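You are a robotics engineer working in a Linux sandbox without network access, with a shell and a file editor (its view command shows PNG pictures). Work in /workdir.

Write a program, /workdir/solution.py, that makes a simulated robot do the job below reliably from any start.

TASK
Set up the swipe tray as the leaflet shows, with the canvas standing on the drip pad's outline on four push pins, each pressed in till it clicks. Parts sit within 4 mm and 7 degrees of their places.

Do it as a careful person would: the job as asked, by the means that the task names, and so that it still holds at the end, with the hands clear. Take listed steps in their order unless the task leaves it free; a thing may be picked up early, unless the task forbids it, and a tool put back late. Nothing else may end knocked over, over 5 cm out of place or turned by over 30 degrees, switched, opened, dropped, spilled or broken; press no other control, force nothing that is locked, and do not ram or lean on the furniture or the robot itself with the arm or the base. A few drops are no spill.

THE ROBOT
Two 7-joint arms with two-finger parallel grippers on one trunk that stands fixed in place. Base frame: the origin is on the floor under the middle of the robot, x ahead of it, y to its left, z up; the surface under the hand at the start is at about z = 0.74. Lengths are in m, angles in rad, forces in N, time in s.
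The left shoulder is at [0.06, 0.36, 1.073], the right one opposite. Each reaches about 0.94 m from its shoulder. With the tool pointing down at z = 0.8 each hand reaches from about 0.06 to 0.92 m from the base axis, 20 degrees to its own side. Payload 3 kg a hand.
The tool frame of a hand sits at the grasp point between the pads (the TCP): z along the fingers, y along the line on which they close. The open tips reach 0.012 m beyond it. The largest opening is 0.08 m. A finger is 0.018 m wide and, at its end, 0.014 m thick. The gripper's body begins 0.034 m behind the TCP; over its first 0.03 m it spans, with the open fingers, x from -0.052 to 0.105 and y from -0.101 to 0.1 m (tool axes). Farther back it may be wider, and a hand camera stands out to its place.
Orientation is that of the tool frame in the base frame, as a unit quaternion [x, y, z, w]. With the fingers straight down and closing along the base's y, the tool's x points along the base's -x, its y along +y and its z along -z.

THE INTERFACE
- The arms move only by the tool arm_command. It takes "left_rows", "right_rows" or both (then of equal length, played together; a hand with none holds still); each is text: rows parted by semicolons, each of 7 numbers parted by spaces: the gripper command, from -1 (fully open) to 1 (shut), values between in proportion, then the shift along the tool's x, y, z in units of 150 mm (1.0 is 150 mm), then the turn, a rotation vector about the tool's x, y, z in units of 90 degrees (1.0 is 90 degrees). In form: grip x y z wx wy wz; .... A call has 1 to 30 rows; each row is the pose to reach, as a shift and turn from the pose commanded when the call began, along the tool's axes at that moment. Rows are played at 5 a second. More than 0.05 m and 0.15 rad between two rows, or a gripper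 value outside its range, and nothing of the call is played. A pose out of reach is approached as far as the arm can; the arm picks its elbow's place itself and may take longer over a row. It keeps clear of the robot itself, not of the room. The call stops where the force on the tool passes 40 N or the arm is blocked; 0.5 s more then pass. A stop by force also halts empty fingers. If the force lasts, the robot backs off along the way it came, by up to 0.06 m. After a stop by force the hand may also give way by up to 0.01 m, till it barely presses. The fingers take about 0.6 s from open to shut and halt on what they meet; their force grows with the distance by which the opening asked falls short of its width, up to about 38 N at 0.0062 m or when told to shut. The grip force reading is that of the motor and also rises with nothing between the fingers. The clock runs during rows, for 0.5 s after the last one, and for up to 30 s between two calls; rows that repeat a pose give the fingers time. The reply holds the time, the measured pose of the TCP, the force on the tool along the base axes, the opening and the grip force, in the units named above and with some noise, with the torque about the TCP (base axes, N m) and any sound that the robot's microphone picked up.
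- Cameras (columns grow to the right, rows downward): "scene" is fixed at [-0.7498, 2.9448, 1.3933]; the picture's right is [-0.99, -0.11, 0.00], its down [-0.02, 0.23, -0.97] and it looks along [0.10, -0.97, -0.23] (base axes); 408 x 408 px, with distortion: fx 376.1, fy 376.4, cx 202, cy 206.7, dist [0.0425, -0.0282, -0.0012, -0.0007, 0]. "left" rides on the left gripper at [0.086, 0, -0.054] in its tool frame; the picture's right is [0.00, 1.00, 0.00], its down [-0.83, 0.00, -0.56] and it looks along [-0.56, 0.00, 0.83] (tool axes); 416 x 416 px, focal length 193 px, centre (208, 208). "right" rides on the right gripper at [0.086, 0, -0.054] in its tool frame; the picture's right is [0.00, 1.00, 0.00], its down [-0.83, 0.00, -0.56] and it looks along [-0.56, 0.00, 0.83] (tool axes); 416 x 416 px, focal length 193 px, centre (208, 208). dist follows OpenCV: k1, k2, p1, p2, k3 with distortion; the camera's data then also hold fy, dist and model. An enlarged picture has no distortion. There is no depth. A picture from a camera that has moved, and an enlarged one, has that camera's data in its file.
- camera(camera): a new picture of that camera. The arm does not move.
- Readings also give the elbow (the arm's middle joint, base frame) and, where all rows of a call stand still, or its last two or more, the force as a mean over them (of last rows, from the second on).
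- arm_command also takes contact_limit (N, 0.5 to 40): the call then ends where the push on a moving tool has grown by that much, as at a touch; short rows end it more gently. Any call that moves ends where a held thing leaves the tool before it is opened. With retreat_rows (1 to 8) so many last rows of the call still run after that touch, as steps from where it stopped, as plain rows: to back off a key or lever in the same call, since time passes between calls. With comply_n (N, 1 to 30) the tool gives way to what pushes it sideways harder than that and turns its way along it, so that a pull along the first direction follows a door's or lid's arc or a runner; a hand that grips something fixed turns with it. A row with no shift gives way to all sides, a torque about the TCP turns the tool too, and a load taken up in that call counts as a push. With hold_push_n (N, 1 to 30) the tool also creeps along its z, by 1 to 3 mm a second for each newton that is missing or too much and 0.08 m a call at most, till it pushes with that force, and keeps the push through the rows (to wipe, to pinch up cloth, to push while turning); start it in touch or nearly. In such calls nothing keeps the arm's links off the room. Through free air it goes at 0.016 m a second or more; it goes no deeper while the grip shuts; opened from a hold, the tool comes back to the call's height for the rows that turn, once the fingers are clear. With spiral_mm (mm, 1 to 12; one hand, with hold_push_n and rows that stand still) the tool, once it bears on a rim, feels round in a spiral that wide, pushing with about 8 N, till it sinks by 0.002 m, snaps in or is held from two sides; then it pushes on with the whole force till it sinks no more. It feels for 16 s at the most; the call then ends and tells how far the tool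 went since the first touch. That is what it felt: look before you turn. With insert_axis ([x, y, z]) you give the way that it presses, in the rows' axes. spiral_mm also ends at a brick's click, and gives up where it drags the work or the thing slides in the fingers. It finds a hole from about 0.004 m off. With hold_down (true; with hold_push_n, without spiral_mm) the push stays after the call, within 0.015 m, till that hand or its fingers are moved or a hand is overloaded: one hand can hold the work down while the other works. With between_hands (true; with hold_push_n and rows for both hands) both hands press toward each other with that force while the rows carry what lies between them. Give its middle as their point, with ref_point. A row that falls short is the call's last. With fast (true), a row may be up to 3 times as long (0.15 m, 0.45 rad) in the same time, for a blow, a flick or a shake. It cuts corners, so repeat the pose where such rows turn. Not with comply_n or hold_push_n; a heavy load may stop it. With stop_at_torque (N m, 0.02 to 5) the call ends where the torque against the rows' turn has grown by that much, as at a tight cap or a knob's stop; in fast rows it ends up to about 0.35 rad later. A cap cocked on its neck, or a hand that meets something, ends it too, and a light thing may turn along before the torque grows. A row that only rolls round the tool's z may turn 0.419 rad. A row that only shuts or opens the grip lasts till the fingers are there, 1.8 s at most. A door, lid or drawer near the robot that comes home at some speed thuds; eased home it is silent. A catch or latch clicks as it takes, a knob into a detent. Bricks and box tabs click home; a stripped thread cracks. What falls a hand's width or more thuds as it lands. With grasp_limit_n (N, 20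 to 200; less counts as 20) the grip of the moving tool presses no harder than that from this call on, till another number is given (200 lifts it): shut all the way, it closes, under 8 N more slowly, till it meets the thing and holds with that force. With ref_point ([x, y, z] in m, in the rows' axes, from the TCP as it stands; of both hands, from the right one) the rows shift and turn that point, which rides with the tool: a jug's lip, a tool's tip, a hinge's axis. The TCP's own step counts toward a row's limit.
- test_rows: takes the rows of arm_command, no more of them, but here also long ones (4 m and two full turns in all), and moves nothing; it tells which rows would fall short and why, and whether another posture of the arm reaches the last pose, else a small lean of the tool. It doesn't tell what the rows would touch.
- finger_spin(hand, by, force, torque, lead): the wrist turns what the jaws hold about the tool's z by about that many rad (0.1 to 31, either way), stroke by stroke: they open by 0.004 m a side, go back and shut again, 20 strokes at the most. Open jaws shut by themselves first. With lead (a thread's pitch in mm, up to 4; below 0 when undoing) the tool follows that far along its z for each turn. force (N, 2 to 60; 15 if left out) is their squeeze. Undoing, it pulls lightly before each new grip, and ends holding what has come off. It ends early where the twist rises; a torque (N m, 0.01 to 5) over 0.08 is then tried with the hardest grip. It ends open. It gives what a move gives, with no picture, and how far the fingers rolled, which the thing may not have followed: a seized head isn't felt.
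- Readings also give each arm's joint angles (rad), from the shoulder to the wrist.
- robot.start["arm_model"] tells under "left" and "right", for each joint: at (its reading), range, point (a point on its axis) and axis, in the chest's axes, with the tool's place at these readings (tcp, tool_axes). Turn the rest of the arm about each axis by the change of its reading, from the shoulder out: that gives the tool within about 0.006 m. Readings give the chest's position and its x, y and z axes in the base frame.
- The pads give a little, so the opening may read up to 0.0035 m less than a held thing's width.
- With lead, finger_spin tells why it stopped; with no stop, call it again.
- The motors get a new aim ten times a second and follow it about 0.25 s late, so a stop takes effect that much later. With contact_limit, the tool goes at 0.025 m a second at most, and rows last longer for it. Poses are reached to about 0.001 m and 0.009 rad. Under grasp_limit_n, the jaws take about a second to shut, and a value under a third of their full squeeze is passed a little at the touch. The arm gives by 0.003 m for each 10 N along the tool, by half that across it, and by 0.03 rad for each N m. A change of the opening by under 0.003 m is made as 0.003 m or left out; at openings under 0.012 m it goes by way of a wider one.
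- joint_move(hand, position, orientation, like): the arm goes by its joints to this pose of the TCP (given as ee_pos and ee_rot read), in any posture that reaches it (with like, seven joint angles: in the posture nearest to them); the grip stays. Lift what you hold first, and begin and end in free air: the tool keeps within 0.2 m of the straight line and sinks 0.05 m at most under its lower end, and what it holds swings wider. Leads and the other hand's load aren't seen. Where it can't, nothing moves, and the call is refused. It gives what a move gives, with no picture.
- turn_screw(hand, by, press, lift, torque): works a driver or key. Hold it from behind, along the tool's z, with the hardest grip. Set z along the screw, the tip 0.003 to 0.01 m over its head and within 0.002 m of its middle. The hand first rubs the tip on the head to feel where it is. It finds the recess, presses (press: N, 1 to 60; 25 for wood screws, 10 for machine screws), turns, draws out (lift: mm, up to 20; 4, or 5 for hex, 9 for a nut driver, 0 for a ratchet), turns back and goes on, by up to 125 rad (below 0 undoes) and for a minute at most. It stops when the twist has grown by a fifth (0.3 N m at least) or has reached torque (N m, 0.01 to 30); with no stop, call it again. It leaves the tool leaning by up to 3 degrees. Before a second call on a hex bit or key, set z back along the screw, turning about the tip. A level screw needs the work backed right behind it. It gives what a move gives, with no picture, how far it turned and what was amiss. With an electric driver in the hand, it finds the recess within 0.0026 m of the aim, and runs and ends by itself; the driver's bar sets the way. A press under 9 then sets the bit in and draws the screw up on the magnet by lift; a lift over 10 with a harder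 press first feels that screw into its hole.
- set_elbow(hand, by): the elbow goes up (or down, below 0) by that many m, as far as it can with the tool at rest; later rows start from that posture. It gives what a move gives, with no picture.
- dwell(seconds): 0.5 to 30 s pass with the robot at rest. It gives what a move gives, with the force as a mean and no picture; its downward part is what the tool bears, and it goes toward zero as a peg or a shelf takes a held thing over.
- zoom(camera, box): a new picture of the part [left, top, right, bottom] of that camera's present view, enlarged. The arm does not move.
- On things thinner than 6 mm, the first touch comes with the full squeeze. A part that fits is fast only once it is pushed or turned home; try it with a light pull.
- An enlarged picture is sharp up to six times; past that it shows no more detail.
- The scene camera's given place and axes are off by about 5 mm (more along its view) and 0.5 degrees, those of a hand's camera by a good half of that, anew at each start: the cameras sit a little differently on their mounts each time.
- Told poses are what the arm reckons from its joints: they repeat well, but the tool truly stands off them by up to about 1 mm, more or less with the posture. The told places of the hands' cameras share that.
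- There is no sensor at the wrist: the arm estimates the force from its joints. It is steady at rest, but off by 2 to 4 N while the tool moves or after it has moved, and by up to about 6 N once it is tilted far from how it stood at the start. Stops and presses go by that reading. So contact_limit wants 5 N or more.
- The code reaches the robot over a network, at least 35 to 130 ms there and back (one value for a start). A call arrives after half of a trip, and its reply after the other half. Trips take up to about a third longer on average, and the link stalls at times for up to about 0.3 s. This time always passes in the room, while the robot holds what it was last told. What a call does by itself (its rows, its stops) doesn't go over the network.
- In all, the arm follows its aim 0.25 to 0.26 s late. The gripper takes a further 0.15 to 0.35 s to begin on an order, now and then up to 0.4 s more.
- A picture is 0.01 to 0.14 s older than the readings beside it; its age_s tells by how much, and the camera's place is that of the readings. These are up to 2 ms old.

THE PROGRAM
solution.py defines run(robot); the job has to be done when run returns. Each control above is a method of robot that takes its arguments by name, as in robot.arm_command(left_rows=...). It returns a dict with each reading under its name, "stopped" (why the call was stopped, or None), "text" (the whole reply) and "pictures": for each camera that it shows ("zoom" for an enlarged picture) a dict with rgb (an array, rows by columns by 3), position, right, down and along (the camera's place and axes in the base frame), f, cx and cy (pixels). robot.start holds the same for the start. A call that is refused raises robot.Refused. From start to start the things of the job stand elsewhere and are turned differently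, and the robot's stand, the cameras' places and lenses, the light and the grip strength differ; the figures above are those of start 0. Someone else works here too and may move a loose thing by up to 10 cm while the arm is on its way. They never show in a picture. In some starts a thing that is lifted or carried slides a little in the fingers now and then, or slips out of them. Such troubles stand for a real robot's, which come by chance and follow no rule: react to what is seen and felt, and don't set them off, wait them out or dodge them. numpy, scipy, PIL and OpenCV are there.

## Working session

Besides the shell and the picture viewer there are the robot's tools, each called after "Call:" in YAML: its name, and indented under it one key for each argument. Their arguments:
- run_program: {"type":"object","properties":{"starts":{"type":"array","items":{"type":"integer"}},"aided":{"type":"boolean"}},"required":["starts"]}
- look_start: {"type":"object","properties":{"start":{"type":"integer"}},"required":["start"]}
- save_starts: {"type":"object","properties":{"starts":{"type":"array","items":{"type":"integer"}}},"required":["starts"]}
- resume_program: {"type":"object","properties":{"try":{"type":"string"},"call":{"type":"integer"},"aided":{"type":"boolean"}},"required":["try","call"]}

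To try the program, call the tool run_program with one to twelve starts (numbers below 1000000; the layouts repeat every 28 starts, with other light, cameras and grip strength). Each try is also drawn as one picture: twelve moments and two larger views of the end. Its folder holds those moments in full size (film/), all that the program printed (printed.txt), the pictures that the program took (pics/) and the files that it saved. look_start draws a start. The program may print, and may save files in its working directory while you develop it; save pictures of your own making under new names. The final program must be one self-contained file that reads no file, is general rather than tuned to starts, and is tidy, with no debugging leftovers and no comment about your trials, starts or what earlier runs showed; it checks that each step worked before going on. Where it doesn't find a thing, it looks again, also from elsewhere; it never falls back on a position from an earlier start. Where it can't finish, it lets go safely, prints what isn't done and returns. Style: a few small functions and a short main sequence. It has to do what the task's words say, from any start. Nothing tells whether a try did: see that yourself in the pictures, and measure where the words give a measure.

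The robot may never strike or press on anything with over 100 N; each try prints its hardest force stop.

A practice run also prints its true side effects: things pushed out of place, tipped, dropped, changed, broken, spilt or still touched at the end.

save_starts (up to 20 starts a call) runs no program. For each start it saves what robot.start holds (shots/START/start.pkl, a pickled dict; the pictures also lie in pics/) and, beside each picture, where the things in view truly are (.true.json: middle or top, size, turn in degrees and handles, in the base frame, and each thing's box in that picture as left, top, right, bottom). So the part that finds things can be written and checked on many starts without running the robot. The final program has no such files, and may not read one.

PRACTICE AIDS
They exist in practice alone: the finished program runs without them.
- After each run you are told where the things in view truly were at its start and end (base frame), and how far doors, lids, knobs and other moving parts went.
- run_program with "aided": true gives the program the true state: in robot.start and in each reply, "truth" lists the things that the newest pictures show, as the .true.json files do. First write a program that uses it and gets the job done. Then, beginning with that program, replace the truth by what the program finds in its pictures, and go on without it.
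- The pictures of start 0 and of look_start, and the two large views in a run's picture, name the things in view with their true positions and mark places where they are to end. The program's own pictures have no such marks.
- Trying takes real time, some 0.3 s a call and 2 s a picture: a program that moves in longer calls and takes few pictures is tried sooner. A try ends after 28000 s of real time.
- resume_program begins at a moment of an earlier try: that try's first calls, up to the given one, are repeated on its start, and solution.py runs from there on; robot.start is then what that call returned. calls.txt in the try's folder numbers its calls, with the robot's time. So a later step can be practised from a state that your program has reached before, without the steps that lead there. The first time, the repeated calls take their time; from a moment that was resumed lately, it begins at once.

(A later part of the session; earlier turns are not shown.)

```bash
cd /workdir && cat dev/p5_things.py
```

```text
# ---------------------------------------------------------------- the things of the job
# The board's frame has its origin in the middle of the pad's outline, with the wells toward +x.

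TABLE, BOARD_TOP, TRAY_FLOOR = -12.8, -3.8, -0.8
PAINTS = {"white": (190, 190, 190), "copper": (148, 82, 42), "teal": (18, 85, 108),
          "navy": (21, 30, 58), "umber": (56, 38, 24), "yellow": (190, 167, 10)}
WELLS = {colour: (143.5, 150 - 60 * k) for k, colour in enumerate(PAINTS)}
SLOT, TUBE = (0, 158), (0, -158)
CARD_HOLDER, STYLUS_HOLDER = (190, -265), (188, -361)
SOCKETS = [(168, y) for y in (234, 281, 328, 375)]
HOLES = [(x, y) for x in (-86.5, 86.5) for y in (-61, 61)]

OUTLINE = (rectangle((-81.1, 81.1), (-107.1, 107.1), 0), line_of(dark), 0.0022)
PAD = Model([Block((-90, 90), (-130, 130), (-1, 0))], marks=[OUTLINE])
BOARD = Model(
    [Block((-107, 223), (-410, 410), (TABLE, BOARD_TOP)), Block((-97, 183), (-190, 190), (BOARD_TOP, TRAY_FLOOR)),
     Block((-92, 92), (-130, 130), (TRAY_FLOOR, 0)),
     *[Block((x - 2, x + 2), (-190, 190), (0, 12)) for x in (-95, 181)],
     *[Block((-97, 183), (y - 2, y + 2), (0, 12)) for y in (-188, 188)],
     Block((-40, 40), (152.5, 163.5), (0, 22)), Lathe((0, 10), (45, 10), at=TUBE),
     Block((181, 197), (-292, -238), (BOARD_TOP, 12)), Lathe((BOARD_TOP, 10), (41, 10), at=STYLUS_HOLDER),
     *[Lathe((0, 21.5), (14, 21.5), (14, 24.3), (0, 24.3), at=well) for well in WELLS.values()],
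     *[Lathe((BOARD_TOP, 12.7), (9, 12.7), at=socket) for socket in SOCKETS]],
    marks=[OUTLINE, (rectangle((-92.5, 92.5), (-130, 130), 0), edge_of(bluish), 0),
           (rectangle((-107, 223), (-410, 410), BOARD_TOP, 0.016), edge_of(wooden), 0),
           (joined(*[ring(0.0229, 0.014, 16, mm(*well)) for well in WELLS.values()]), line_of(bright), 0.002)])
HOLE = Model([Block((-5, 5), (-5, 5), (-1, 0))], marks=[(ring(0.005, 0, 32), line_of(dark), 0.001)])
LEAFLET = Model([Ridge((-152, 42), (-212, 212), (0, 266))], marks=[
    (polygon(mm((-147, -210, 0), (-147, 210, 0), (0, 210, 265), (0, -210, 265)), 0.016), edge_of(bright), 0)])
LIMITS = Model([Block((-400, 400), (y - 2, y + 2), (699, 700)) for y in (-780, 900)])


class Part(Model):
    """A model of something to be handled.

    It rests on a level floor at its tilts, the handiest first, or stands at its perches on the board, and it is
    to end on one of its seats. Its loose grasps only serve to get it out of a tight place. A sighting that
    scores above sure is taken without looking further."""

    def __init__(self, *looks, tint, tilts, grasps, loose=(), perches=(), seats=(), round=True, squeeze=200, sure=0.55):
        super().__init__(*looks)
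        self.tint, self.tilts, self.round, self.squeeze = tint, tilts, round, squeeze
        self.perches, self.seats, self.sure = perches, seats, sure
        self.attitudes = np.concatenate([self.resting(tilt, 20 if self.radius < 0.04 else 10) for tilt in tilts])
        self.spins = np.array(turned(np.eye(4), range(0, 360, 15) if round else [0]))
        self.grasps, self.widths, self.efforts = map(np.array, zip(*[self.centred(*grasp) for grasp in [*grasps, *loose]]))
        self.firm = np.arange(len(self.grasps)) < len(grasps)

    def resting(self, tilt, step):
        """The part's frames at rest on the origin with that tilt, in every direction."""
        axes = turn(Y, tilt)
        frame = pose(-np.min(self.skin @ axes[2]) * Z, axes)
        return np.array(turned(frame, [0] if self.round and tilt % 180 == 0 else range(0, 360, step)))

    def pitched(self, degrees):
        """The easiest firm grasps that lie at this angle to the part's axis, and their width."""
        chosen = self.firm & (np.abs(self.grasps[:, 2, 2] + np.cos(np.radians(degrees))) < 0.001)
        chosen &= self.efforts == self.efforts[chosen].min()
        return self.grasps[chosen], self.widths[chosen].max()

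    def centred(self, tool, effort):
        """A grasp set midway on what lies between its pads, with the width of that."""
        x, y, z = apply(inverse(tool), self.skin).T
        y = y[(np.abs(x) < 0.009) & (np.abs(y) < 0.04) & (z > -0.008) & (z < 0.011)]
        return tool @ pose((y.min() + y.max()) / 2 * Y), np.ptp(y), effort


class Thing:
    """Something on the table, by its model and its frame."""

    def __init__(self, name, model, frame):
        self.name, self.model, self.frame = name, model, frame

    @property
    def place(self):
        return self.frame[:3, 3]

    @property
    def tilt(self):
        return angle(self.frame[:3, 2], Z)


def grasps_at(points, pitches, backs, rolls=(0,), yaw=0, effort=0):
    """Tool poses on points of a part with their effort: pitched, rolled, and drawn back by some mm."""
    return [(pose(mm(*point), turn(Z, yaw) @ turn(Y, pitch) @ DOWN @ turn(Z, roll)) @ pose(mm(0, 0, -back)),
             effort + (back / 12) ** 2 + (back / 11) ** 6)
            for point, pitch, back, roll in itertools.product(points, pitches, backs, rolls)]


def along_z(*heights):
    return [(0, 0, height) for height in heights]


def spares_point(tool):
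    """Whether the pads of a hand that grips a pin stay off its point."""
    x, y, z = apply(inverse(tool), mm(0, 0, -21.5))
    return abs(x) > 0.012 or abs(y) < 0.011 or z > 0.014


SIDEWAYS = (-120, -105, -90, -75, -60, 60, 75, 90, 105, 120)
PIN_HEAD = ((-11.5, 12.35), (-9.65, 12.35), (-6, 6), (3.5, 6), (7.4, 11.05), (10.35, 11.05), (11.5, 0.2))
PIN = Part([Lathe(*PIN_HEAD), Lathe((-21.5, 0.1), (-18, 1.1), (-11, 1.1))], edge_of(green), tint=green,
           tilts=(41, 94, 180), perches=[pose(mm(*socket, 20.5)) for socket in SOCKETS],
           grasps=grasps_at(along_z(8.9), (0, -5, 5, *range(10, 131, 10), *range(-130, 0, 10)), (0, 6.5))
           + grasps_at(along_z(-10.5), range(90, 271, 10), (4, 7.5), effort=0.5),
           loose=[grasp for grasp in grasps_at(along_z(0, -8, 8), SIDEWAYS, (7, 10.3, 14.2), range(-75, 91, 15))
                  if spares_point(grasp[0])])
CARD = Part([Rounded((-2, 2), (-32.5, 32.5), (22.5, 34.7), radius=2), Block((-0.6, 0.6), (-35, 35), (-38, 21))],
            edge_of(red), tint=red, tilts=(88,), perches=[pose(mm(*CARD_HOLDER, BOARD_TOP + 38))], round=False,
            seats=turned(pose(mm(*SLOT, 38)), (-90, 90)),
            grasps=grasps_at([(0, y, 29) for y in (0, -20, 20)], (0, *range(-45, 46, 10)), (0,), (0, 180), yaw=90)
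            + grasps_at(along_z(29), (*range(30, 91, 10), *range(-90, -29, 10)), (10, 11), (0, 180), effort=5))
STYLUS = Part([Lathe((-65, 1), (-50, 4.35), (47.7, 4.35), (54.2, 1.4), (57, 1.4), (58, 3), (61, 4), (64, 2.6), (65, 0.2))],
              edge_of(purple), tint=purple, tilts=(90,), perches=[pose(mm(*STYLUS_HOLDER, 61.2))],
              seats=[pose(mm(*TUBE, 65))],
              grasps=grasps_at(along_z(35, 15), range(-90, 91, 10), (0, 9.5)))


def pot_model(paint, well):
    tint = painted(np.float32(paint))

    def cue(inner, middle, outer):
        return np.maximum(0.6 * (tint(inner) - tint(outer)), any_edge(inner, middle, outer))

    return Part([Lathe((-22.5, 17.7), (18, 23.2), (18.1, 25), (22.4, 25), (22.5, 22.2))], cue,
                tint=tint, tilts=(0, 80, 180), squeeze=20, sure=0.72,
                seats=[pose(mm(*well, TRAY_FLOOR + 22.5))], grasps=grasps_at(along_z(20), range(0, 360, 10), (0, 5)),
                loose=grasps_at(along_z(0), SIDEWAYS, (5,), (0, 90)))


POTS = {f"{colour} pot": pot_model(paint, WELLS[colour]) for colour, paint in PAINTS.items()}
TRAY_PARTS = {**POTS, "card": CARD, "stylus": STYLUS}


@functools.cache
def canvas_model(pinned):
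    """The canvas with pins in these holes. Its z axis points out of its back, its x axis along its length."""
    pins = [Lathe(*np.add(PIN_HEAD, (20, 0)), at=hole) for hole in pinned]
    solids = [Block((-101.5, 101.5), (-76, 76), (-8.5, 8.5)), *pins]
    walls = [*[Block((-101.5, 101.5), ys, (-8.5, 8.5)) for ys in ((-76, -50), (50, 76))],
             *[Block(xs, (-76, 76), (-8.5, 8.5)) for xs in ((-101.5, -75.5), (75.5, 101.5))],
             Block((-101.5, 101.5), (-76, 76), (-8.5, -6.5)), *pins]
    marks = [(rectangle((-96.5, 96.5), (-71, 71), 8.5), edge_of(wooden), 0),
             (rectangle((-75.5, 75.5), (-50, 50), 8.5, 0.004), edge_of(bluish), 0),
             *[(ring(0.005, 0.0085, 12, mm(*hole)), line_of(dark), 0.001) for hole in HOLES if hole not in pinned]]
    grasps = grasps_at(grid((-88.5, 88.5), (0, -20, 20), (0,)), (0,), (8,), (0, 180), yaw=90, effort=0.3)
    grasps += grasps_at(grid((0, -40, 40), (-63, 63), (0,)), (0,), (8,), (0, 180))
    part = Part(solids, any_edge, marks, walls, tint=lambda rgb: 1 - np.abs(wooden(rgb)), round=False, grasps=grasps,
                tilts=(0, 180) if len(pinned) == len(HOLES) else (0,), sure=0.35)
    part.widths += 0.004
    return part


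def fingertips():
    """The edges of the two open finger pads that the hand's own camera sees."""
    edges = [((8.8, 41.5, 10.25), (8.8, 47.5, 10.25), Z), ((8.8, 49.4, -3), (8.8, 49.4, 8), Y),
             ((-8.8, 41.5, -4.8), (-8.8, 46.5, -4.8), -Z), ((-8.8, 40.1, -3.5), (-8.8, 40.1, 0.5), -Y)]
    lines = [(np.linspace(mm(*start), mm(*end), 6) * mirror, np.tile(np.cross(out * mirror, X), (6, 1)))
             for start, end, out in edges for mirror in ([1, 1, 1], [1, -1, 1])]
    return Model([Block((-9, 9), (-50, 50), (-5, 10))], marks=[(joined(*lines), edge_of(dark), 0)])


FINGERTIPS = fingertips()


def solve_mount(pad, views, tool, fingers):
    """The true place of a camera on its mount, the pad's frame and the misfit, from views of the pad and the fingers."""
    mount = np.eye(4)
    for reach in mm(12, 8, 5, 3, 2, 1.5):
        found = []
        for view in views + [fingers]:
            view.frame = view.told @ mount
            if view is fingers:
                points, normals, offsets, weights = observe(FINGERTIPS, tool, view, min(reach, 0.008))
                moves, weights = np.zeros((len(points), 6)), 400 * weights
            else:
                points, normals, offsets, weights = observe(PAD, pad, view, reach)
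                moves = levers(points, normals, pad)
            turns = levers(points, normals, view.frame) @ np.kron(np.eye(2), view.frame[:3, :3])
            found.append((np.c_[-turns, moves], offsets, weights))
        rows, offsets, weights = joined(*found)
        change = robust_solve(rows, offsets, weights, max(reach, 0.003), np.r_[FREE, LEVEL])
        mount, pad = mount @ twist(change[:6]), nudged(pad, change[6:])
    return mount, pad, np.sqrt(np.average((offsets - rows @ change) ** 2, weights=weights + 1e-9))
```

```bash
cd /workdir && cat dev/p6_scene.py
```

```text
# ---------------------------------------------------------------- finding things

STANDPOINTS = ((0, 5), (-60, 25), (50, 25), (-20, 35), (-100, 20))
ZONES = [(75, -300), (75, 0), (75, 300)]
FAR_ZONES = [(75, -600), (75, 600), (-225, -300), (-225, 0), (-225, 300)]


class Scene:
    """The two arms and what is known of the table: the board, the leaflets, loose parts and parts that are set."""

    def __init__(self, robot):
        self.arms = self.left, self.right = Arm(robot, "left"), Arm(robot, "right")
        self.board = Thing("board", BOARD, pose((0.48, 0, 0.753)))
        self.leaflets, self.loose, self.set = [], [], []
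        self.pinned, self.unclicked = (), []
        self.empty, self.spurned, self.awkward = [], [], []
        self.zones = {"canvas": ZONES[2], "pin": ZONES[2], **dict.fromkeys(TRAY_PARTS, ZONES[0])}
        self.focus, self.touched = None, False
        self.clutter = 0.27

    def missing(self):
        """The name, model and number of the parts that are still to be found."""
        parts = [("canvas", canvas_model(self.pinned), 1), ("pin", PIN, len(HOLES) - len(self.pinned)),
                 *[(name, model, 1) for name, model in TRAY_PARTS.items()]]
        return [(name, model, count - len(self.named(name))) for name, model, count in parts
                if count > len(self.named(name))]

    def lose(self, thing):
        """Forget where a part is, all but the zone in which to look for it first."""
        for things in (self.loose, self.set):
            if thing in things and not self.holder(thing):
                things.remove(thing)
                x, y, _ = 1000 * apply(inverse(self.board.frame), thing.place)
                self.zones[thing.name] = (75 if x > -50 else -50, 150 * round(y / 150))

    def named(self, name):
        return [thing for thing in self.loose + self.set if thing.name == name]

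    def find(self, name):
        if not self.named(name):
            raise Trouble(f"the {name} is not to be found")
        return self.named(name)[0]

    def feet(self):
        """The places of the pins that sit in the canvas."""
        return [apply(canvas.frame, mm(*hole, 20)) for canvas in self.named("canvas") for hole in self.pinned]

    def finish(self, thing):
        if thing in self.loose:
            self.loose.remove(thing)
            self.set.append(thing)

    def at(self, x, y, z=0):
        return apply(self.board.frame, mm(x, y, z))

    def move_board(self, frame):
        for thing in self.standing():
            if apply(thing.frame, thing.model.hull)[:, 2].min() > self.at(0, 0, TABLE + 5)[2]:
                thing.frame = frame @ inverse(self.board.frame) @ thing.frame
        self.board.frame = frame

    def holder(self, thing):
        return next((arm for arm in self.arms if arm.held is thing), None)

    def standing(self):
        return [thing for thing in self.loose + self.set if not self.holder(thing)]

    def floor(self, things=(), clutter=0):
        limits = Thing("limits", LIMITS, self.board.frame)
        return Ground([self.board, limits, *self.leaflets, *things], self.at(0, 0, TABLE)[2] + clutter)

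    def ground(self):
        """The map of all things, raised to the clutter's height while they are not known."""
        return self.floor(self.standing(), self.clutter)

    def arms_for(self, thing):
        """Both arms, the nearer one first."""
        return self.arms if apply(inverse(self.board.frame), thing.place)[1] > -0.12 else self.arms[::-1]

    def other(self, arm):
        return self.right if arm is self.left else self.left

    def park(self, arm):
        """Put an arm out of the way, where its camera has the board in view."""
        goals = [arm.aimed(self.at(30, 0, 60), 0.65, -arm.sign * yaw, 52) for yaw in (70, 60, 80)]
        if all(apart(arm.tool, goal, 0.06, 9) for goal in goals):
            arm.go(goals, self.ground(), np.arange(3))

    def use(self, arm):
        """Make way for an arm; gives the ground for it to move over."""
        self.park(self.other(arm))
        return self.ground()

    def watch(self, arm, point, radius):
        """A picture of a place near an arm, taken by the other one."""
        view = self.other(arm).zoom(point, radius)
        view.trust = 3
        view.hide_hand(arm.tool, arm.width)
        view.hide(apply(arm.tool, hand_blocks(0)[1][-1].surface(0.03)))
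        view.hide(arm.links(arm.posture[None])[0])
        return view

    def mask(self, view, spared=()):
        """Hide in a view the things whose place is known."""
        for thing in self.leaflets + self.loose + self.set:
            if thing not in spared:
                view.hide(apply(thing.frame, thing.model.hull))
        return view


def glance(scene, arm, point, radius, distance, standpoint):
    """A picture of a place from a standpoint (yaw, lean), or from the nearest that the arm can take."""
    arm = scene.other(arm) if arm.held and arm.held.name == "canvas" else arm
    offers = grid((0, -20, 20, -45, 45), (0, 12)) + standpoint
    goals = [arm.aimed(point, distance, arm.sign * yaw, lean) for yaw, lean in offers]
    arm.go(goals, scene.use(arm), np.abs(offers - standpoint).sum(1) / 10)
    return arm.zoom(point, radius)


def seek_board(old, view):
    """The board's frame in a view, however far it has been moved, and its agreement."""
    starts = search(BOARD, turned(old, range(-15, 16, 3)), cube(8, 20, 0), [view], 0.006)[:4]
    fits = [slide(BOARD, start, view, (8, 5, 3)) for start in [old] + starts]
    note('board', *best_of(fits), fits[0][1], best_of(fits)[0][:3, 3] - old[:3, 3], views=[view], model=BOARD)
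    return best_of(fits)


def spot_board(scene):
    """The board's rough frame, from far."""
    for standpoint in STANDPOINTS:
        view = scene.mask(glance(scene, scene.left, scene.at(50, 0), 0.35, 0.5, standpoint))
        frame, agreement = seek_board(scene.board.frame, view)
        if agreement > 0.45:
            return frame
    raise Trouble("the swipe board is not to be seen")


def follow_board(scene):
    """Measure the board's place anew if it has been moved; what lies on it has gone along."""
    frame = spot_board(scene)
    if apart(frame, scene.board.frame, 0.007, 1):
        scene.move_board(frame)
        views = [scene.mask(glance(scene, arm, scene.at(50, 0), 0.2, 0.36, (-45, 25))) for arm in scene.arms]
        scene.move_board(fit(BOARD, frame, views, (5, 3, 2, 1.5), LEVEL)[0])
        note('board moved', scene.board.frame, views=views, model=BOARD)


def oversee(scene, arm):
    """Have the parked arm check that the board is in its place; None if it is not seen there.

    Otherwise gives its view, set right by the board, of what the other arm holds, if that is large enough to tell."""
    board, wide = scene.board.frame, scene.mask(scene.watch(arm, scene.at(50, 0), 0.33))
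    frame, agreement = seek_board(board, wide)
    if agreement < 0.4 or apart(frame, board, 0.008, 1.2):
        return None
    if arm.held.model.radius < 0.04:
        return []
    view = scene.watch(arm, arm.held.place, arm.held.model.radius + 0.012)
    view.frame = board @ inverse(fit(BOARD, frame, [wide], (3, 2.5, 2, 1.5))[0]) @ view.frame
    return [view]


def find_leaflets(scene):
    """Put the leaflets that stand behind the board on the map."""
    for standpoint in ((0, 35), (-20, 35), (15, 40)):
        view = glance(scene, scene.left, scene.at(380, 200, 80), 1, 0.56, standpoint)
        frames = [turned(pose(scene.at(x, y, TABLE)), range(-20, 21, 2)) for x, y in ((430, 0), (580, 480))]
        fits = [best_of(slide(LEAFLET, start, view, (12, 8, 6))
                        for start in search(LEAFLET, options, cube(8, 18, 0), [view], 0.008)) for options in frames]
        for frame, agreement in fits: note('leaflet', frame, agreement, views=[view], model=LEAFLET)
        scene.leaflets = [Thing("leaflet", LEAFLET, frame) for frame, agreement in fits if agreement > 0.5]
        if fits[0][1] > 0.6:
            scene.clutter = min(scene.clutter, 0.13)
            return
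    raise Trouble("the leaflet is not to be seen")


def calibrate(scene, arm):
    """Find how an arm's camera sits on its mount; gives the frame in which it then sees the pad."""
    for yaw in (0, 20, -20):
        views = [glance(scene, arm, scene.board.place, 0.15, distance, (yaw + by, lean))
                 for distance, by, lean in ((0.36, 0, 0), (0.3, -70, 38), (0.3, 50, 33))]
        arm.go([pose(scene.at(0, 0, 160), turn(Y, 40) @ DOWN)], scene.floor())
        fingers = arm.zoom(arm.tool[:3, 3], 0.06)
        fingers.free[:] = 1
        mount, pad, misfit = solve_mount(scene.board.frame, views, arm.tool, fingers)
        note('cal', untwist(mount), pad, misfit * 1000, views=views + [fingers], model=PAD)
        if misfit < 0.0012:
            white = np.nanmedian([view.colours(apply(pad, cube(20, 3, 0))) for view in views], (0, 1))
            arm.mount, arm.balance = mount, arm.balance * white.mean() / white
            return pad
    raise Trouble(f"the {arm.side} camera could not be set by the pad")


def sightings(scene, model, views, centre):
    """The frames at which a model seems to rest in the views of a zone, with their scores."""
    slack = max(0.003, model.radius / 14)
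    spots = centre + cube(1200 * slack, int(0.22 / slack), 0)
    spots[:, 2] = scene.floor([thing for thing in scene.standing() if thing.name == "canvas"]).height(spots)
    middle = np.mean(model.attitudes[:, 2, 3]) * Z
    tints = np.sort(np.nan_to_num([model.tint(view.colours(spots + middle, 1.5)) for view in views]), 0)[-2:]
    x, y, z = apply(inverse(scene.board.frame), spots).T
    keep = (tints[0] > 0.2) & (z < (0.042 if model.radius < 0.1 else 0.01))
    weights = np.sqrt(tints.mean(0)[keep]) * np.where((np.abs(y) < 0.19) & (x > 0.1) & (x < 0.18), 0.7, 1)[keep]
    spots = spots[keep]
    tiles = np.round((spots - centre)[:, :2] / (36 * slack)) @ [1, 100]
    found = []
    for tile, attitude in itertools.product(np.unique(tiles), model.attitudes):
        places = spots[tiles == tile]
        table = scores(model, shifted(attitude, places.mean(0)), places - places.mean(0), views, slack)
        table *= weights[tiles == tile]
        found += [(shifted(attitude, places[k]), table[k]) for k in np.argsort(-table)[:30]]
    for frame in [scene.board.frame @ home for home in (*model.perches, *model.seats)]:
        tint = np.nan_to_num([model.tint(view.colours(frame[:3, 3] + cube(4, 1), 1)) for view in views]).max(1)
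        weight = np.sqrt(max(np.sort(tint)[-2], 0))
        found.append((frame, weight * (scores(model, frame, cube(1.5, 1), views, slack).max() + 0.05)))
    return found


def near(frame, places):
    return sum(np.linalg.norm(frame[:3, 3] - place) < 0.02 for place in places)


def distinct(scene, model, found):
    """The best sighting of each place, the best first; places that have disappointed count less."""
    taken = scene.feet() if model is PIN else []
    found = [(frame, score * 0.8 ** near(frame, scene.empty)) for frame, score in found if not near(frame, taken)]
    peaks = []
    for frame, score in sorted(found, key=lambda entry: -entry[1]):
        if score > 0.2 and all(np.linalg.norm(frame[:3, 3] - other[:3, 3]) > 1.05 * model.radius for other, _ in peaks):
            peaks.append((frame, score))
    return peaks


def zone_views(scene, zone, standpoints):
    """Pictures of a zone of the table, from those of the standpoints that an arm can take."""
    arm, views = scene.right if zone[1] < 0 else scene.left, []
    for standpoint in standpoints:
        with contextlib.suppress(OutOfReach):
            views.append(scene.mask(glance(scene, arm, scene.at(*zone), 0.3, 0.46, standpoint), scene.named("canvas")))
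    note('survey', zone, scene.board.frame, views=views)
    return views


def survey(scene):
    """Find the missing parts: each in its likeliest zone first, and the doubtful ones everywhere."""
    pictures, things = functools.cache(functools.partial(zone_views, scene)), []
    for name, model, count in scene.missing():
        likely, found, peaks = scene.zones[name], [], []
        looks = [(zone, STANDPOINTS[:3]) for zone in sorted({likely, *ZONES}, key=lambda zone: math.dist(zone, likely))]
        looks += [(likely, STANDPOINTS[2:]), *[(zone, STANDPOINTS[:3]) for zone in FAR_ZONES]]
        for number, (zone, standpoints) in enumerate(looks):
            if len(pictures(zone, standpoints)) > 1:
                found += sightings(scene, model, pictures(zone, standpoints), scene.at(*zone))
            peaks = distinct(scene, model, found)[:count]
            if len(peaks) == count and peaks[-1][1] > model.sure * (1 if number < 2 else 0.72):
                break
        note('found', name, number, *itertools.chain(*distinct(scene, model, found)[:count + 1]))
        (scene.loose if name == "canvas" else things).extend(Thing(name, model, frame) for frame, _ in peaks)
    scene.loose += things
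    scene.clutter = 0
```

```bash
cd /workdir && cat dev/p7_handle.py
```

```text
# ---------------------------------------------------------------- looking closely

def squared(frame, across):
    """A round part's frame, spun so that its y axis lies as near as it can to across."""
    axis = frame[:3, 2]
    x = unit(np.cross(across if abs(axis @ across) < 0.9 else np.roll(across, 1), axis))
    return pose(frame[:3, 3], np.column_stack([x, np.cross(axis, x), axis]))


def close_views(scene, arms, point, radius, lean=28):
    """Two enlarged pictures of a place from different sides."""
    ground = scene.ground()
    options = grid(radius + np.array([0.14, 0.22]), range(-150, 181, 30), lean + np.array([-13, 0, 12]))
    for arm in arms:
        goals = np.array([arm.aimed(point, *option) for option in options])
        eyes = (goals @ arm.camera)[:, :3, 3]
        free = ground.clears(carried(goals, np.concatenate(hand_points(0.08))), 16, 0.02)
        hidden = ~ground.clears(np.linspace(point, eyes, 40, axis=1)[:, 8:], 2, 0)
        postures, costs = arm.postures(goals, ground)
        costs = np.where(free, costs + 8 * options[:, 0] + np.abs(options[:, 2] - lean) / 40 + 20 * hidden, np.inf)
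        costs += np.random.default_rng(len(scene.empty)).random(len(costs)) * min(0.3 * len(scene.empty), 1.5)
        sights = unit(eyes - point)
        pairs = costs[:, None] + costs + 40 * np.maximum(sights @ sights.T - 0.75, 0)
        if np.isfinite(pairs.min()):
            views = []
            for k in np.unravel_index(pairs.argmin(), pairs.shape):
                arm.travel(goals[k], postures[k], scene.use(arm))
                views.append(arm.zoom(point, radius))
            return views
    raise Trouble("there is no place to look from")


def mistaken(scene, model, frame, views):
    """Whether what is seen at a frame is a pin that sits in the canvas already, or a pot of another colour."""
    if model not in POTS.values():
        return model is PIN and near(frame, scene.feet())
    colours = min((view.colours(apply(frame, cube(4, 2) + 0.015 * Z)) for view in views), key=np.nanmean)
    tints = {pot: np.nanmean(pot.tint(colours)) for pot in POTS.values()}
    return max(tints.values()) > 2 * tints[model] + 0.1


def measure(scene, thing, views):
    """Find a part in the views, on a seat that is near its supposed place or else round there; tells whether it was."""
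    model = thing.model
    homes = [scene.board.frame @ home for home in (*model.perches, *model.seats)]
    fits = [fit(model, home, views, COARSE[2:] + FINE, STIFF) for home in homes if near(home, [thing.place])]
    frame, agreement = best_of([(thing.frame, 0), *fits])
    if agreement < 0.45:
        if model.radius < 0.04:
            frames = [pose(thing.place, attitude[:3, :3]) for attitude in (thing.frame, np.eye(4), *model.attitudes)]
        else:
            frames = turned(thing.frame, grid((0, 180), range(-12, 13, 3)).sum(1))
        frame, agreement = locate(model, frames, cube(3, 5, 2), views)
    note('inspect', thing.name, frame, agreement, frame[:3, 3] - thing.place, [round(a, 2) for f, a in fits], views=views, model=model, truth=(thing.name, frame, thing.frame))
    if agreement < 0.45 or mistaken(scene, model, frame, views):
        return False
    level = unit(np.cross(Z, frame[:3, 2])) if angle(frame[:3, 2], Z) % 175 > 5 else Y
    thing.frame = squared(frame, level) if model.round else frame
    return True


def inspect(scene, thing):
    """Measure a part, and the pins close to it, from near by."""
    radius, scene.focus = thing.model.radius, thing
    views = close_views(scene, scene.arms_for(thing), thing.place, radius + 0.035)
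    for view in views:
        view.screen = scene.floor([other for other in scene.set if other is not thing])
    if not measure(scene, thing, views):
        scene.empty.append(thing.place)
        raise Trouble(f"the {thing.name} is not where it was")
    for other in scene.named("pin"):
        shown = not np.isnan([view.colours(other.place + cube(12, 1)) for view in views]).any()
        if shown and other is not thing and not scene.holder(other):
            measure(scene, other, views)
    return views


def confirm(model, frame, view, least=0.4):
    """Make sure by one picture that something has not been moved; gives the shift by which it shows off."""
    found, agreement = refit(model, frame, view, (3, 2, 1.5) + FINE)
    note('confirm', found, agreement, found[:3, 3] - frame[:3, 3], views=[view], model=model)
    if agreement < least or np.linalg.norm(found[:3, 3] - frame[:3, 3]) > 0.004:
        raise Trouble("something has been moved")
    return found[:3, 3] - frame[:3, 3]


def weigh_up(arm, views):
    """Check how the part lies in the fingers, in these views and the hand's own; tells whether it has slid."""
    thing, model, old = arm.held, arm.held.model, arm.held.frame
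    views = [arm.zoom(thing.place, model.radius + 0.012), *views]
    frame, agreement = fit(model, old, views, FINE if len(views) == 1 else COARSE[2:] + FINE, STIFF)
    first = agreement
    if agreement < 0.5 and (len(views) > 1 or model.radius < 0.04):
        pivot = arm.tool[:3, 3]
        swung = [pose(pivot, turn(axis, by)) @ pose(-pivot) @ old
                 for axis in arm.tool[:3, 1:3].T for by in (0, -4, 4, *range(-40, 41, 8))]
        frame, agreement = best_of([(frame, agreement + 0.12), locate(model, swung, cube(3, 3), views, STIFF / 8)])
    note('in hand', thing.name, inverse(arm.tool) @ frame, first, agreement, apply(inverse(arm.tool), frame[:3, 3]) - arm.hold[:3, 3], angle(old[:3, 2], frame[:3, 2]), arm.width, views=views, model=model, frame=frame, truth=(thing.name, frame, old))
    if agreement < 0.4:
        return False
    if model.round:
        old, frame = (squared(either, arm.tool[:3, 1]) for either in (old, frame))
    arm.take(thing, frame if apart(old, frame, 0.002, 0.12 / model.radius) else midway(old, frame))
    return apart(old, thing.frame, 0.005, 5)


# ---------------------------------------------------------------- picking and placing

HOVER = 0.055 * Z


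def set_down(scene, arm, goal):
    """Lower the held part to its goal; where it meets a rim, try a little to each side."""
    tool = goal @ inverse(arm.hold)
    for aside in mm((0, 0, 0), (2.5, 0, 0), (-2.5, 0, 0), (0, 2.5, 0), (0, -2.5, 0)):
        arm.move(shifted(tool, aside + (arm.tool[2, 3] - tool[2, 3]) * Z))
        arm.move(shifted(tool, aside), contact_limit=7)
        note('down', aside, arm.tool[:3, 3] - tool[:3, 3], arm.force / 1000)
        if arm.tool[2, 3] < tool[2, 3] + 0.0045:
            return
        arm.move(shifted(arm.tool, 0.006 * Z))
    raise Trouble(f"the {arm.held.name} has met something on its way down")


class Seat:
    """Where a part may be put: its frames on a base, how far the hand may lean there, and how it goes in."""

    def __init__(self, base, model, frames, lean=70, put=set_down):
        self.base, self.lean, self.put = base, lean, put
        self.frames = (np.reshape(frames, (-1, 1, 4, 4)) @ model.spins).reshape(-1, 4, 4)

    @property
    def goals(self):
        return self.base.frame @ self.frames

    def bears(self, thing, metres=0.0055, degrees=6):
        """Whether the part sits here."""
        off = inverse(thing.frame) @ self.goals
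        cosines = off[:, 2, 2] if thing.model.round else np.trace(off[:, :3, :3], axis1=1, axis2=2) / 2 - 0.5
        near = (np.linalg.norm(off[:, :2, 3], axis=1) < metres) & (np.abs(off[:, 2, 3]) < 0.003)
        return np.any(near & (cosines > np.cos(np.radians(degrees))))


def leaning(tools):
    """How far each tool pose leans from straight down (degrees), and what that costs."""
    leans, rolls = np.degrees(np.arccos(np.clip(-tools[..., 2, 2], -1, 1))), np.abs(tools[..., 2, 1])
    return leans, np.where(rolls < 0.3, (leans / 40) ** 2 + 3 * rolls, np.inf)


def appraise(arm, ground, tools, widths, lean=70, efforts=0):
    """For tool poses round a part: the cost (endless where it won't do), the posture and the fingers' margin."""
    leans, costs = leaning(tools)
    costs = np.where(leans < lean, costs + efforts, np.inf)
    room, postures = np.zeros(len(tools), int), np.zeros((len(tools), 7))
    possible = np.isfinite(costs)
    room[possible] = ground.room(tools[possible], np.broadcast_to(widths, len(tools))[possible])
    costs = np.where(room > 0, costs + 3 / np.maximum(room, 1), np.inf)
    order = np.argsort(costs)[:np.isfinite(costs).sum()]
    total = np.full(len(tools), np.inf)
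    for first in range(0, len(order), 100):
        batch = order[first:first + 100]
        if first and total.min() < costs[batch[0]] + 0.5:
            break
        postures[batch], strain = arm.postures(tools[batch], ground)
        total[batch] = costs[batch] + strain
    return total, postures, room


def plan(scene, ground, arm, thing, seat, allowed):
    """The cheapest allowed grasp that also lets the part be put on the seat: cost, pose, posture, width, margin."""
    model, goals = thing.model, seat.goals
    leans, ahead = leaning(goals[::len(goals) // 300 * 2 + 1, None] @ model.grasps[allowed])
    ahead = np.where(leans < seat.lean, ahead, np.inf).min(0)
    which = np.tile(np.flatnonzero(allowed), len(model.spins))
    ahead = np.tile(ahead, len(model.spins))
    tools = (thing.frame @ model.spins[:, None] @ model.grasps[allowed]).reshape(-1, 4, 4)
    efforts = model.efforts[which] + ahead
    for tool in scene.spurned:
        efforts = efforts + 3 * (np.abs(tools - tool) * [1, 1, 1, 40] < 0.25).all((1, 2))
    best = (np.inf,)
    for _ in range(12):
        costs, postures, room = appraise(arm, ground, tools, model.widths[which], efforts=efforts)
        for k in np.argsort(costs)[:6]:
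            if costs[k] + 0.5 >= best[0]:
                return best
            grasp, width = model.grasps[which[k]], model.widths[which[k]]
            cost = costs[k] - ahead[k] + appraise(arm, ground, goals @ grasp, width, seat.lean)[0].min()
            best = min(best, (cost, tools[k], postures[k], width, room[k]), key=lambda option: option[0])
            efforts[which == which[k]] = np.inf
    return best


def pick(scene, arm, thing, tool, posture, width, room):
    model = thing.model
    scene.spurned.append(tool)
    scene.touched = True
    arm.travel(shifted(tool, max(HOVER[2], model.radius) * Z), posture, scene.use(arm))
    arm.grip(opening_for(width, room))
    confirm(model, thing.frame, arm.zoom(thing.place, model.radius + 0.01))
    arm.reach(tool, contact_limit=10)
    arm.grip(0, grasp_limit_n=model.squeeze)
    note('gripped', arm.side, thing.name, arm.tool, inverse(arm.tool) @ thing.frame, width, arm.width, room)
    if not max(0.002, width - 0.014) < arm.width < width + 0.004:
        raise Trouble(f"the fingers missed the {thing.name}")
    arm.take(thing, thing.frame)
    arm.reach(shifted(tool, HOVER))
    scene.spurned.pop()


def deliver(scene, arm, seat):
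    """Carry the held part to a seat, put it in and let go."""
    thing, doubted = arm.held, False
    for _ in range(5):
        ground = scene.use(arm)
        tools = seat.goals @ inverse(arm.hold)
        costs, postures, room = appraise(arm, ground, tools, arm.width + 0.002, seat.lean)
        best = costs.argmin()
        if not np.isfinite(costs[best]):
            raise Trouble(f"the {thing.name} cannot be put down as it is held")
        arm.travel(shifted(tools[best], HOVER), postures[best], ground)
        views = oversee(scene, arm)
        if views is None and not doubted:
            follow_board(scene)
            doubted = True
        elif not weigh_up(arm, views or []):
            goal = squared(seat.goals[best], thing.frame[:3, 1]) if thing.model.round else seat.goals[best]
            arm.reach(shifted(goal @ inverse(arm.hold), HOVER))
            note('over', goal, arm.tool, room[best])
            seat.put(scene, arm, goal)
            arm.held, scene.focus = None, thing
            arm.grip(opening_for(arm.width + 0.002, room[best]))
            return arm.reach(shifted(arm.tool, HOVER))
    raise Trouble(f"the {thing.name} does not keep still")


def rests(scene, thing, tilt, seat=None):
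    """Free places for a part at a tilt, away from the table's edge; given a seat, those best for lifting it on."""
    model = thing.model
    ground = scene.floor([other for other in scene.standing() if other is not thing])
    spots = [*[(x, y, BOARD_TOP) for x in (-55, 0, 55, 110) for y in (-355, -300, -245, 245, 300, 355)],
             *[(x, y, 0) for x in (-40, 40) for y in (-60, 0, 60)]]
    disc = np.concatenate([ring(part * (model.radius + 0.012), 0.002, 40)[0] for part in (0, 0.3, 0.6, 1)])
    spots = [spot for spot in spots if ground.clears(scene.at(*spot) + disc, 8, 0)]
    spots = sorted(spots, key=lambda spot: np.linalg.norm(scene.at(*spot) - thing.place) + 0.1 * (spot[0] < -50))
    frames = np.array([shifted(frame, mm(*spot)) for spot in spots[:5 if tilt else None]
                       for frame in model.resting(tilt, 30)]).reshape(-1, 4, 4)
    if seat and len(frames):
        grasps, width = model.pitched(50 if abs(tilt - 90) < 40 else 0)

        def cost(arm, goals):
            return appraise(arm, ground, (goals[:, None] @ grasps).reshape(-1, 4, 4), width)[0].min()

        arm = min(scene.arms_for(thing), key=lambda arm: cost(arm, seat.goals))
        costs = np.array([cost(arm, scene.board.frame @ frame @ model.spins) for frame in frames])
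        frames = frames[costs < costs.min() + 0.7]
    return Seat(scene.board, model, frames)


def routes(scene, thing, seat=None):
    """The seat, then the rests by way of which a part can get there, each with the grasps that it allows."""
    model = thing.model
    if seat:
        yield seat, model.firm
    if thing.name != "canvas":
        if len(model.tilts) > 1:
            yield rests(scene, thing, model.tilts[0], seat), model.firm
        else:
            yield Seat(scene.board, model, model.perches), model.firm
        lying = min(model.tilts, key=lambda tilt: abs(tilt - 90))
        for tilt, onward in ((lying, seat), (lying, None), (lying + 20, None), (lying - 20, None)):
            yield rests(scene, thing, tilt, onward), np.full(len(model.firm), True)
        if scene.holder(thing):
            yield rests(scene, thing, thing.tilt), None


def lay_off(scene, arm, seat=None):
    """Put the held part on the seat, or else on the best rest that its hold allows."""
    ground = scene.ground()
    for goal, _ in routes(scene, arm.held, seat):
        if np.isfinite(appraise(arm, ground, goal.goals @ inverse(arm.hold), arm.width + 0.002, goal.lean)[0]).any():
            return deliver(scene, arm, goal)
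    raise Trouble(f"the {arm.held.name} cannot be put down as it is held")


def advance(scene, thing, seat, toll):
    """Move a part once: to its seat, or else to a rest on the way. Each detour costs the toll."""
    if not scene.holder(thing):
        ground, best = scene.ground(), (np.inf,)
        for rank, (goal, allowed) in enumerate(routes(scene, thing, seat)):
            for extra, arm in enumerate(scene.arms_for(thing)):
                if len(goal.frames) and rank * toll + extra + 3 < best[0]:
                    cost, *grasp = plan(scene, ground, arm, thing, goal, allowed)
                    note('plan', thing.name, rank, arm.side, cost)
                    best = min(best, (cost + rank * toll + extra, arm, grasp, rank), key=lambda option: option[0])
            if best[0] < (rank + 1) * toll + 3:
                break
        if not np.isfinite(best[0]):
            scene.awkward.append(thing.place)
            raise Trouble(f"the {thing.name} cannot be gripped where it lies")
        pick(scene, best[1], thing, *best[2])
    lay_off(scene, scene.holder(thing), seat)


def install(scene, thing, seat, **tolerance):
    """Move a part until it is seen to sit on its seat."""
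    for moves in range(1, 7):
        if not scene.holder(thing):
            inspect(scene, thing)
            if seat.bears(thing, **tolerance):
                return
        advance(scene, thing, seat, 4 * moves)
        if thing not in scene.loose + scene.set:
            return
    raise Trouble(f"the {thing.name} does not come to sit")
```

```bash
cd /workdir && cat dev/p8_steps.py dev/p9_main.py
```

```text
# ---------------------------------------------------------------- the pins

def lay_canvas(scene):
    """Have the canvas lie face down on the pad, which bears all its corners."""
    canvas = scene.find("canvas")
    seat = Seat(scene.board, canvas.model, turned(pose(mm(0, 0, 8.5)), (-90, 90)), lean=15)
    install(scene, canvas, seat, metres=0.012, degrees=8)
    return canvas


def push_till_click(arm, bottom):
    """Feel down toward a pose, push on until a click is heard or the force is high, then take the load off."""
    arm.clicked = False
    arm.move(bottom, step=0.002, contact_limit=12)
    note('feel', arm.tool[:3, 3] - bottom[:3, 3], arm.force / 1000)
    for _ in range(14):
        if arm.clicked or abs(arm.force[2]) > 32 or arm.move(shifted(arm.tool, -0.0015 * Z)):
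            break
        note('   push', arm.tool[2, 3], arm.force / 1000)
    for _ in range(3):
        if abs(arm.force[2]) > 5:
            arm.move(shifted(arm.tool, abs(arm.force[2]) * 0.00027 * Z))
    note('   eased', arm.tool[2, 3] - bottom[2, 3], arm.force / 1000, arm.clicked)
    return arm.clicked


def press_in(scene, arm, goal):
    """Press the held pin into its hole, trying round about if it does not sink; then it belongs to the canvas."""
    canvas = scene.focus = scene.find("canvas")
    mouth = goal @ pose(mm(0, 0, -11.5))
    view = arm.zoom(mouth[:3, 3], 0.03)
    view.hide(apply(arm.held.frame, PIN.hull))
    home = shifted(goal @ inverse(arm.hold), confirm(HOLE, mouth, view, 0.6))
    for aside in (np.zeros(3), *ring(0.0017, 0, 6)[0]):
        arm.move(shifted(home, aside + 0.014 * Z))
        if push_till_click(arm, shifted(home, aside)) or arm.tool[2, 3] < home[2, 3] + 0.005:
            break
        arm.move(shifted(arm.tool, 0.005 * Z))
    else:
        raise Trouble("the pin does not find its hole")
    hole = min(HOLES, key=lambda hole: np.linalg.norm(apply(canvas.frame, mm(*hole, 20)) - goal[:3, 3]))
    if not arm.clicked:
        scene.unclicked.append(hole)
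    scene.loose.remove(arm.held)
    scene.pinned = tuple(sorted((*scene.pinned, hole)))
    canvas.model = canvas_model(scene.pinned)


def press_home(scene, canvas, hole):
    """Press once more, with the shut fingers, on a pin that has not clicked."""
    arm, top = scene.left, apply(canvas.frame, mm(*hole, 31.5 + 11))
    arm.go(turned(pose(top + 0.02 * Z, DOWN), range(0, 360, 30)), scene.use(arm))
    arm.grip(0, grasp_limit_n=200)
    if push_till_click(arm, shifted(arm.tool, -0.02 * Z)) or arm.tool[2, 3] < top[2] + 0.001:
        scene.unclicked.remove(hole)
    arm.reach(shifted(arm.tool, 0.05 * Z))


def pin_canvas(scene, count):
    """Press pins into the canvas until that many of them have clicked."""
    for _ in range(4):
        if len(scene.pinned) >= count and not scene.unclicked:
            return
        canvas = lay_canvas(scene)
        if scene.unclicked:
            press_home(scene, canvas, scene.unclicked[0])
        else:
            seats = [pose(mm(*hole, 20)) for hole in HOLES if hole not in scene.pinned]
            pin = min(scene.named("pin") or [scene.find("pin")], key=lambda pin: (near(pin.frame, scene.awkward), pin.tilt))
            install(scene, pin, Seat(canvas, PIN, seats, lean=13, put=press_in))
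    raise Trouble("a pin does not click")


# ---------------------------------------------------------------- turning the canvas over
# All these frames and moves are in the board's frame.

CANVAS_PLACES = turned(pose(mm(0, 0, 31.5), DOWN), (-90, 90))
THICKNESS_GRIP = pose(mm(35.5, -95.5, 31.5), np.column_stack([-X, Z, Y]))
TO_HANDOVER = pose(mm(0, 0, 220), turn(Y, 145)) @ pose(mm(0, 0, -31.5))


def tipped(degrees):
    """The move that tips the standing canvas up about the far rim of its +y pins."""
    pivot = mm(0, 97.5, 1.15)
    return pose(pivot * [1, 1, 0], turn(X, -degrees)) @ pose(-pivot)


def spatula_path():
    """Poses that lower the tipped canvas on the lower finger of the open hand and draw that out from under it."""
    path = []
    for degrees, pitch, along in np.linspace((15.8, 25, -3.5), (-0.5, 45, 6), 24):
        edge = apply(tipped(degrees), mm(35.5, -101.5, 23))
        axes = turn(X, -pitch) @ THICKNESS_GRIP[:3, :3]
        path.append(pose(edge - axes @ mm(0, -40, along), axes))
    return np.array(path + [shifted(path[-1], mm(0, -8 * k, 6 * k)) for k in (0.5, 1, 2, 3)])


def nearest(frames, frame):
    return min(frames, key=lambda other: angle(other[:3, 0], frame[:3, 0]))


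def hand_over(scene, canvas):
    """The left hand lifts the canvas, and the right one takes it across its thickness."""
    left, right, board = scene.left, scene.right, scene.board.frame
    seat = Seat(scene.board, canvas.model, nearest(TO_HANDOVER @ CANVAS_PLACES, inverse(board) @ canvas.frame))
    far_bar = apply(inverse(board) @ canvas.frame, canvas.model.grasps[:, :3, 3])[:, 1] > 0.06
    cost, *grasp = plan(scene, scene.use(left), left, canvas, seat, far_bar)
    if not np.isfinite(cost):
        raise Trouble("the canvas cannot be handed over")
    pick(scene, left, canvas, *grasp)
    goal = seat.goals[0]
    left.go([goal @ inverse(left.hold)], scene.ground())
    weigh_up(left, oversee(scene, left) or [])
    take = canvas.frame @ inverse(goal) @ board @ TO_HANDOVER @ THICKNESS_GRIP
    right.grip(0.08)
    right.go([take @ pose(mm(0, 0, -80))], scene.floor(scene.loose + scene.set))
    right.reach(take, contact_limit=10)
    right.grip(0, grasp_limit_n=200)
    note('taken', right.width, left.force / 1000, right.force / 1000, right.posture / 1000)
    if not 0.012 < right.width < 0.02:
        right.grip(0.08)
        right.move(right.tool @ pose(mm(0, 0, -80)))
        raise Trouble("the right hand missed the canvas")
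    right.take(canvas, canvas.frame)
    left.held = None
    left.grip(0.045)
    left.reach(left.tool @ pose(mm(0, 0, -40)), metres=0.015)
    left.move(shifted(left.tool, mm(0, 40, 50)))


def stand_up(scene, canvas):
    """Roll the canvas face up in the right hand and let it down onto its pins."""
    right = scene.right
    for doubted in (False, True):
        right.go([scene.board.frame @ pose(mm(0, 0, 160)) @ THICKNESS_GRIP], scene.use(right))
        views = oversee(scene, right)
        if views or doubted:
            break
        follow_board(scene)
    weigh_up(right, views or [])
    board = scene.board.frame
    place = nearest(CANVAS_PLACES, inverse(board) @ canvas.frame)
    start = tipped(25) @ place @ inverse(right.hold)
    start[0, 3] = max(start[0, 3], THICKNESS_GRIP[0, 3])
    start, path = board @ start, board @ pose((start - THICKNESS_GRIP)[0, 3] * X) @ spatula_path()
    right.reach(shifted(start, 0.04 * Z))
    note('tipped', start, inverse(board @ tipped(25) @ THICKNESS_GRIP) @ start)
    right.move(start, step=0.004)
    note('feet', right.force / 1000)
    right.held, canvas.frame = None, board @ place
    right.play([right.tool] * 12, np.linspace(0.019, 0.08, 12).tolist())
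    for part in (path[:12], path[12:24], path[24:]):
        stopped = right.play(part)
        note('spatula', stopped, right.force / 1000, right.tool[:3, 3] - part[-1][:3, 3])
    right.reach(shifted(right.tool, 0.1 * Z))


def nudge(scene, canvas, goal):
    """Push the side of the standing canvas that sticks out most back to its line, with both open fingers."""
    sides = [goal @ pose(mm(0, 0, -1.5), turn(Z, yaw)) @ pose(mm(half, 0, 0))
             for yaw, half in ((0, 101.5), (90, 76), (180, 101.5), (270, 76))]
    outs = [apply(inverse(side) @ canvas.frame @ inverse(goal) @ side, mm((0, -50, 0), (0, 50, 0)))[:, 0].max()
            for side in sides]
    side, out = sides[np.argmax(outs)], max(outs)
    across = apply(inverse(side), canvas.place)[1]
    tools = np.array([side @ pose((out + 0.019, across, 0), turn(Z, yaw)) for yaw in (0, 180)])
    ground, scene.touched = scene.ground(), True
    for arm in scene.arms:
        costs, postures, _ = appraise(arm, ground, tools, 0.08)
        if np.isfinite(costs.min()):
            tool, way = tools[costs.argmin()], -side[:3, 0]
            arm.travel(shifted(tool, 0.05 * Z), postures[costs.argmin()], scene.use(arm))
            arm.grip(0.08)
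            arm.reach(tool, contact_limit=10)
            arm.move(shifted(tool, (out + 0.01) * way), step=0.003, contact_limit=10)
            arm.move(shifted(arm.tool, -0.006 * way))
            canvas.frame = shifted(canvas.frame, 0.7 * out * way)
            return arm.reach(shifted(arm.tool, 0.05 * Z))
    raise Trouble("the canvas cannot be pushed to its place")


def stand_canvas(scene):
    """Have the canvas stand face up on the pad's outline."""
    canvas, right = scene.find("canvas"), scene.right
    if canvas.tilt < 90 and not (right.held and abs(right.hold[1, 2]) > 0.9):
        hand_over(scene, lay_canvas(scene))
    if right.held:
        stand_up(scene, canvas)
    for pushes in range(10):
        views = [scene.mask(view) for view in inspect(scene, canvas)]
        frame, agreement = fit(BOARD, scene.board.frame, views, (3, 2, 1.5), LEVEL)
        note('outline', frame, agreement, frame[:3, 3] - scene.board.place, views=views, model=BOARD)
        if agreement < 0.45 or canvas.tilt < 90:
            raise Trouble("the canvas and its outline are not seen as they should be")
        seat = Seat(Thing("pad", PAD, frame), canvas.model, CANVAS_PLACES)
        if seat.bears(canvas, 0.003 if canvas in scene.set else 0.0018 + 0.00015 * pushes, 2):
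            return scene.finish(canvas)
        nudge(scene, canvas, nearest(seat.goals, canvas.frame))
    raise Trouble("the canvas does not come to its place")


# ---------------------------------------------------------------- the whole job

def put_in(scene, name):
    """Have a pot, the card or the stylus sit in its place on the tray."""
    thing = scene.find(name)
    install(scene, thing, Seat(scene.board, thing.model, thing.model.seats), degrees=8)
    scene.finish(thing)


def get_ready(scene):
    scene.board.frame = spot_board(scene)
    find_leaflets(scene)
    scene.board.frame = midway(*[calibrate(scene, arm) for arm in scene.arms])
    find_leaflets(scene)
    survey(scene)


def regroup(scene, thorough):
    """After a mishap: lift the hands, look anew for the parts in question or else for all, and free the hands."""
    for arm in scene.arms:
        with contextlib.suppress(Trouble):
            arm.read(arm.robot.dwell(seconds=0.5))
        if not arm.held and arm.opening < 0.002:
            arm.grip(min(arm.width + 0.012, 0.08))
        if arm.tool[2, 3] < scene.at(0, 0, 130)[2]:
            arm.move(shifted(arm.tool, HOVER))
    scene.clutter = 0.13
    follow_board(scene)
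    for thing in [scene.focus, scene.left.dropped, scene.right.dropped, *scene.loose * thorough]:
        scene.lose(thing)
    survey(scene)
    for arm in scene.arms:
        if arm.held and arm.held.name != "canvas":
            lay_off(scene, arm)


def withdraw(scene):
    """Set down whatever is still held, and take both hands away."""
    for arm in scene.arms:
        with contextlib.suppress(Trouble, arm.robot.Refused):
            if arm.held:
                arm.move(shifted(arm.tool, (scene.board.place - arm.tool[:3, 3]) * Z), contact_limit=7)
                arm.held = None
                arm.grip(min(arm.width + 0.015, 0.08))
                arm.move(shifted(arm.tool, HOVER))
        with contextlib.suppress(Trouble, arm.robot.Refused):
            scene.park(arm)


def persist(scene, step, *arguments):
    """Do a step, starting afresh after each mishap; tells whether it was done."""
    for attempt in range(10):
        try:
            if attempt and step is not get_ready:
                regroup(scene, thorough=attempt % 3 == 0)
            step(scene, *arguments)
            return True
        except (Trouble, scene.left.robot.Refused) as trouble:
            print(f"Trying again: {trouble}.")
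    return False


STEPS = {"finding the parts": (get_ready,),
         **{f"pressing in pin {count}": (pin_canvas, count) for count in range(1, len(HOLES) + 1)},
         "standing the canvas on its outline": (stand_canvas,),
         **{f"setting the {name}": (put_in, name) for name in TRAY_PARTS}}


def work(scene):
    """Do the steps in their order, then go over them again until all is found in place; gives those not done."""
    names = list(STEPS)
    for _ in range(4):
        scene.touched = False
        for number, name in enumerate(names):
            if not persist(scene, *STEPS[name]):
                return names[number:]
        if not scene.touched:
            return []
        names = list(STEPS)[1:]
    return ["the last check"]


def run(robot):
    robot = Counted(robot)
    scene = Scene(robot)
    undone = work(scene)
    withdraw(scene)
    print(f"Not done: {', '.join(undone)}." if undone else "The swipe tray is set up.")
```

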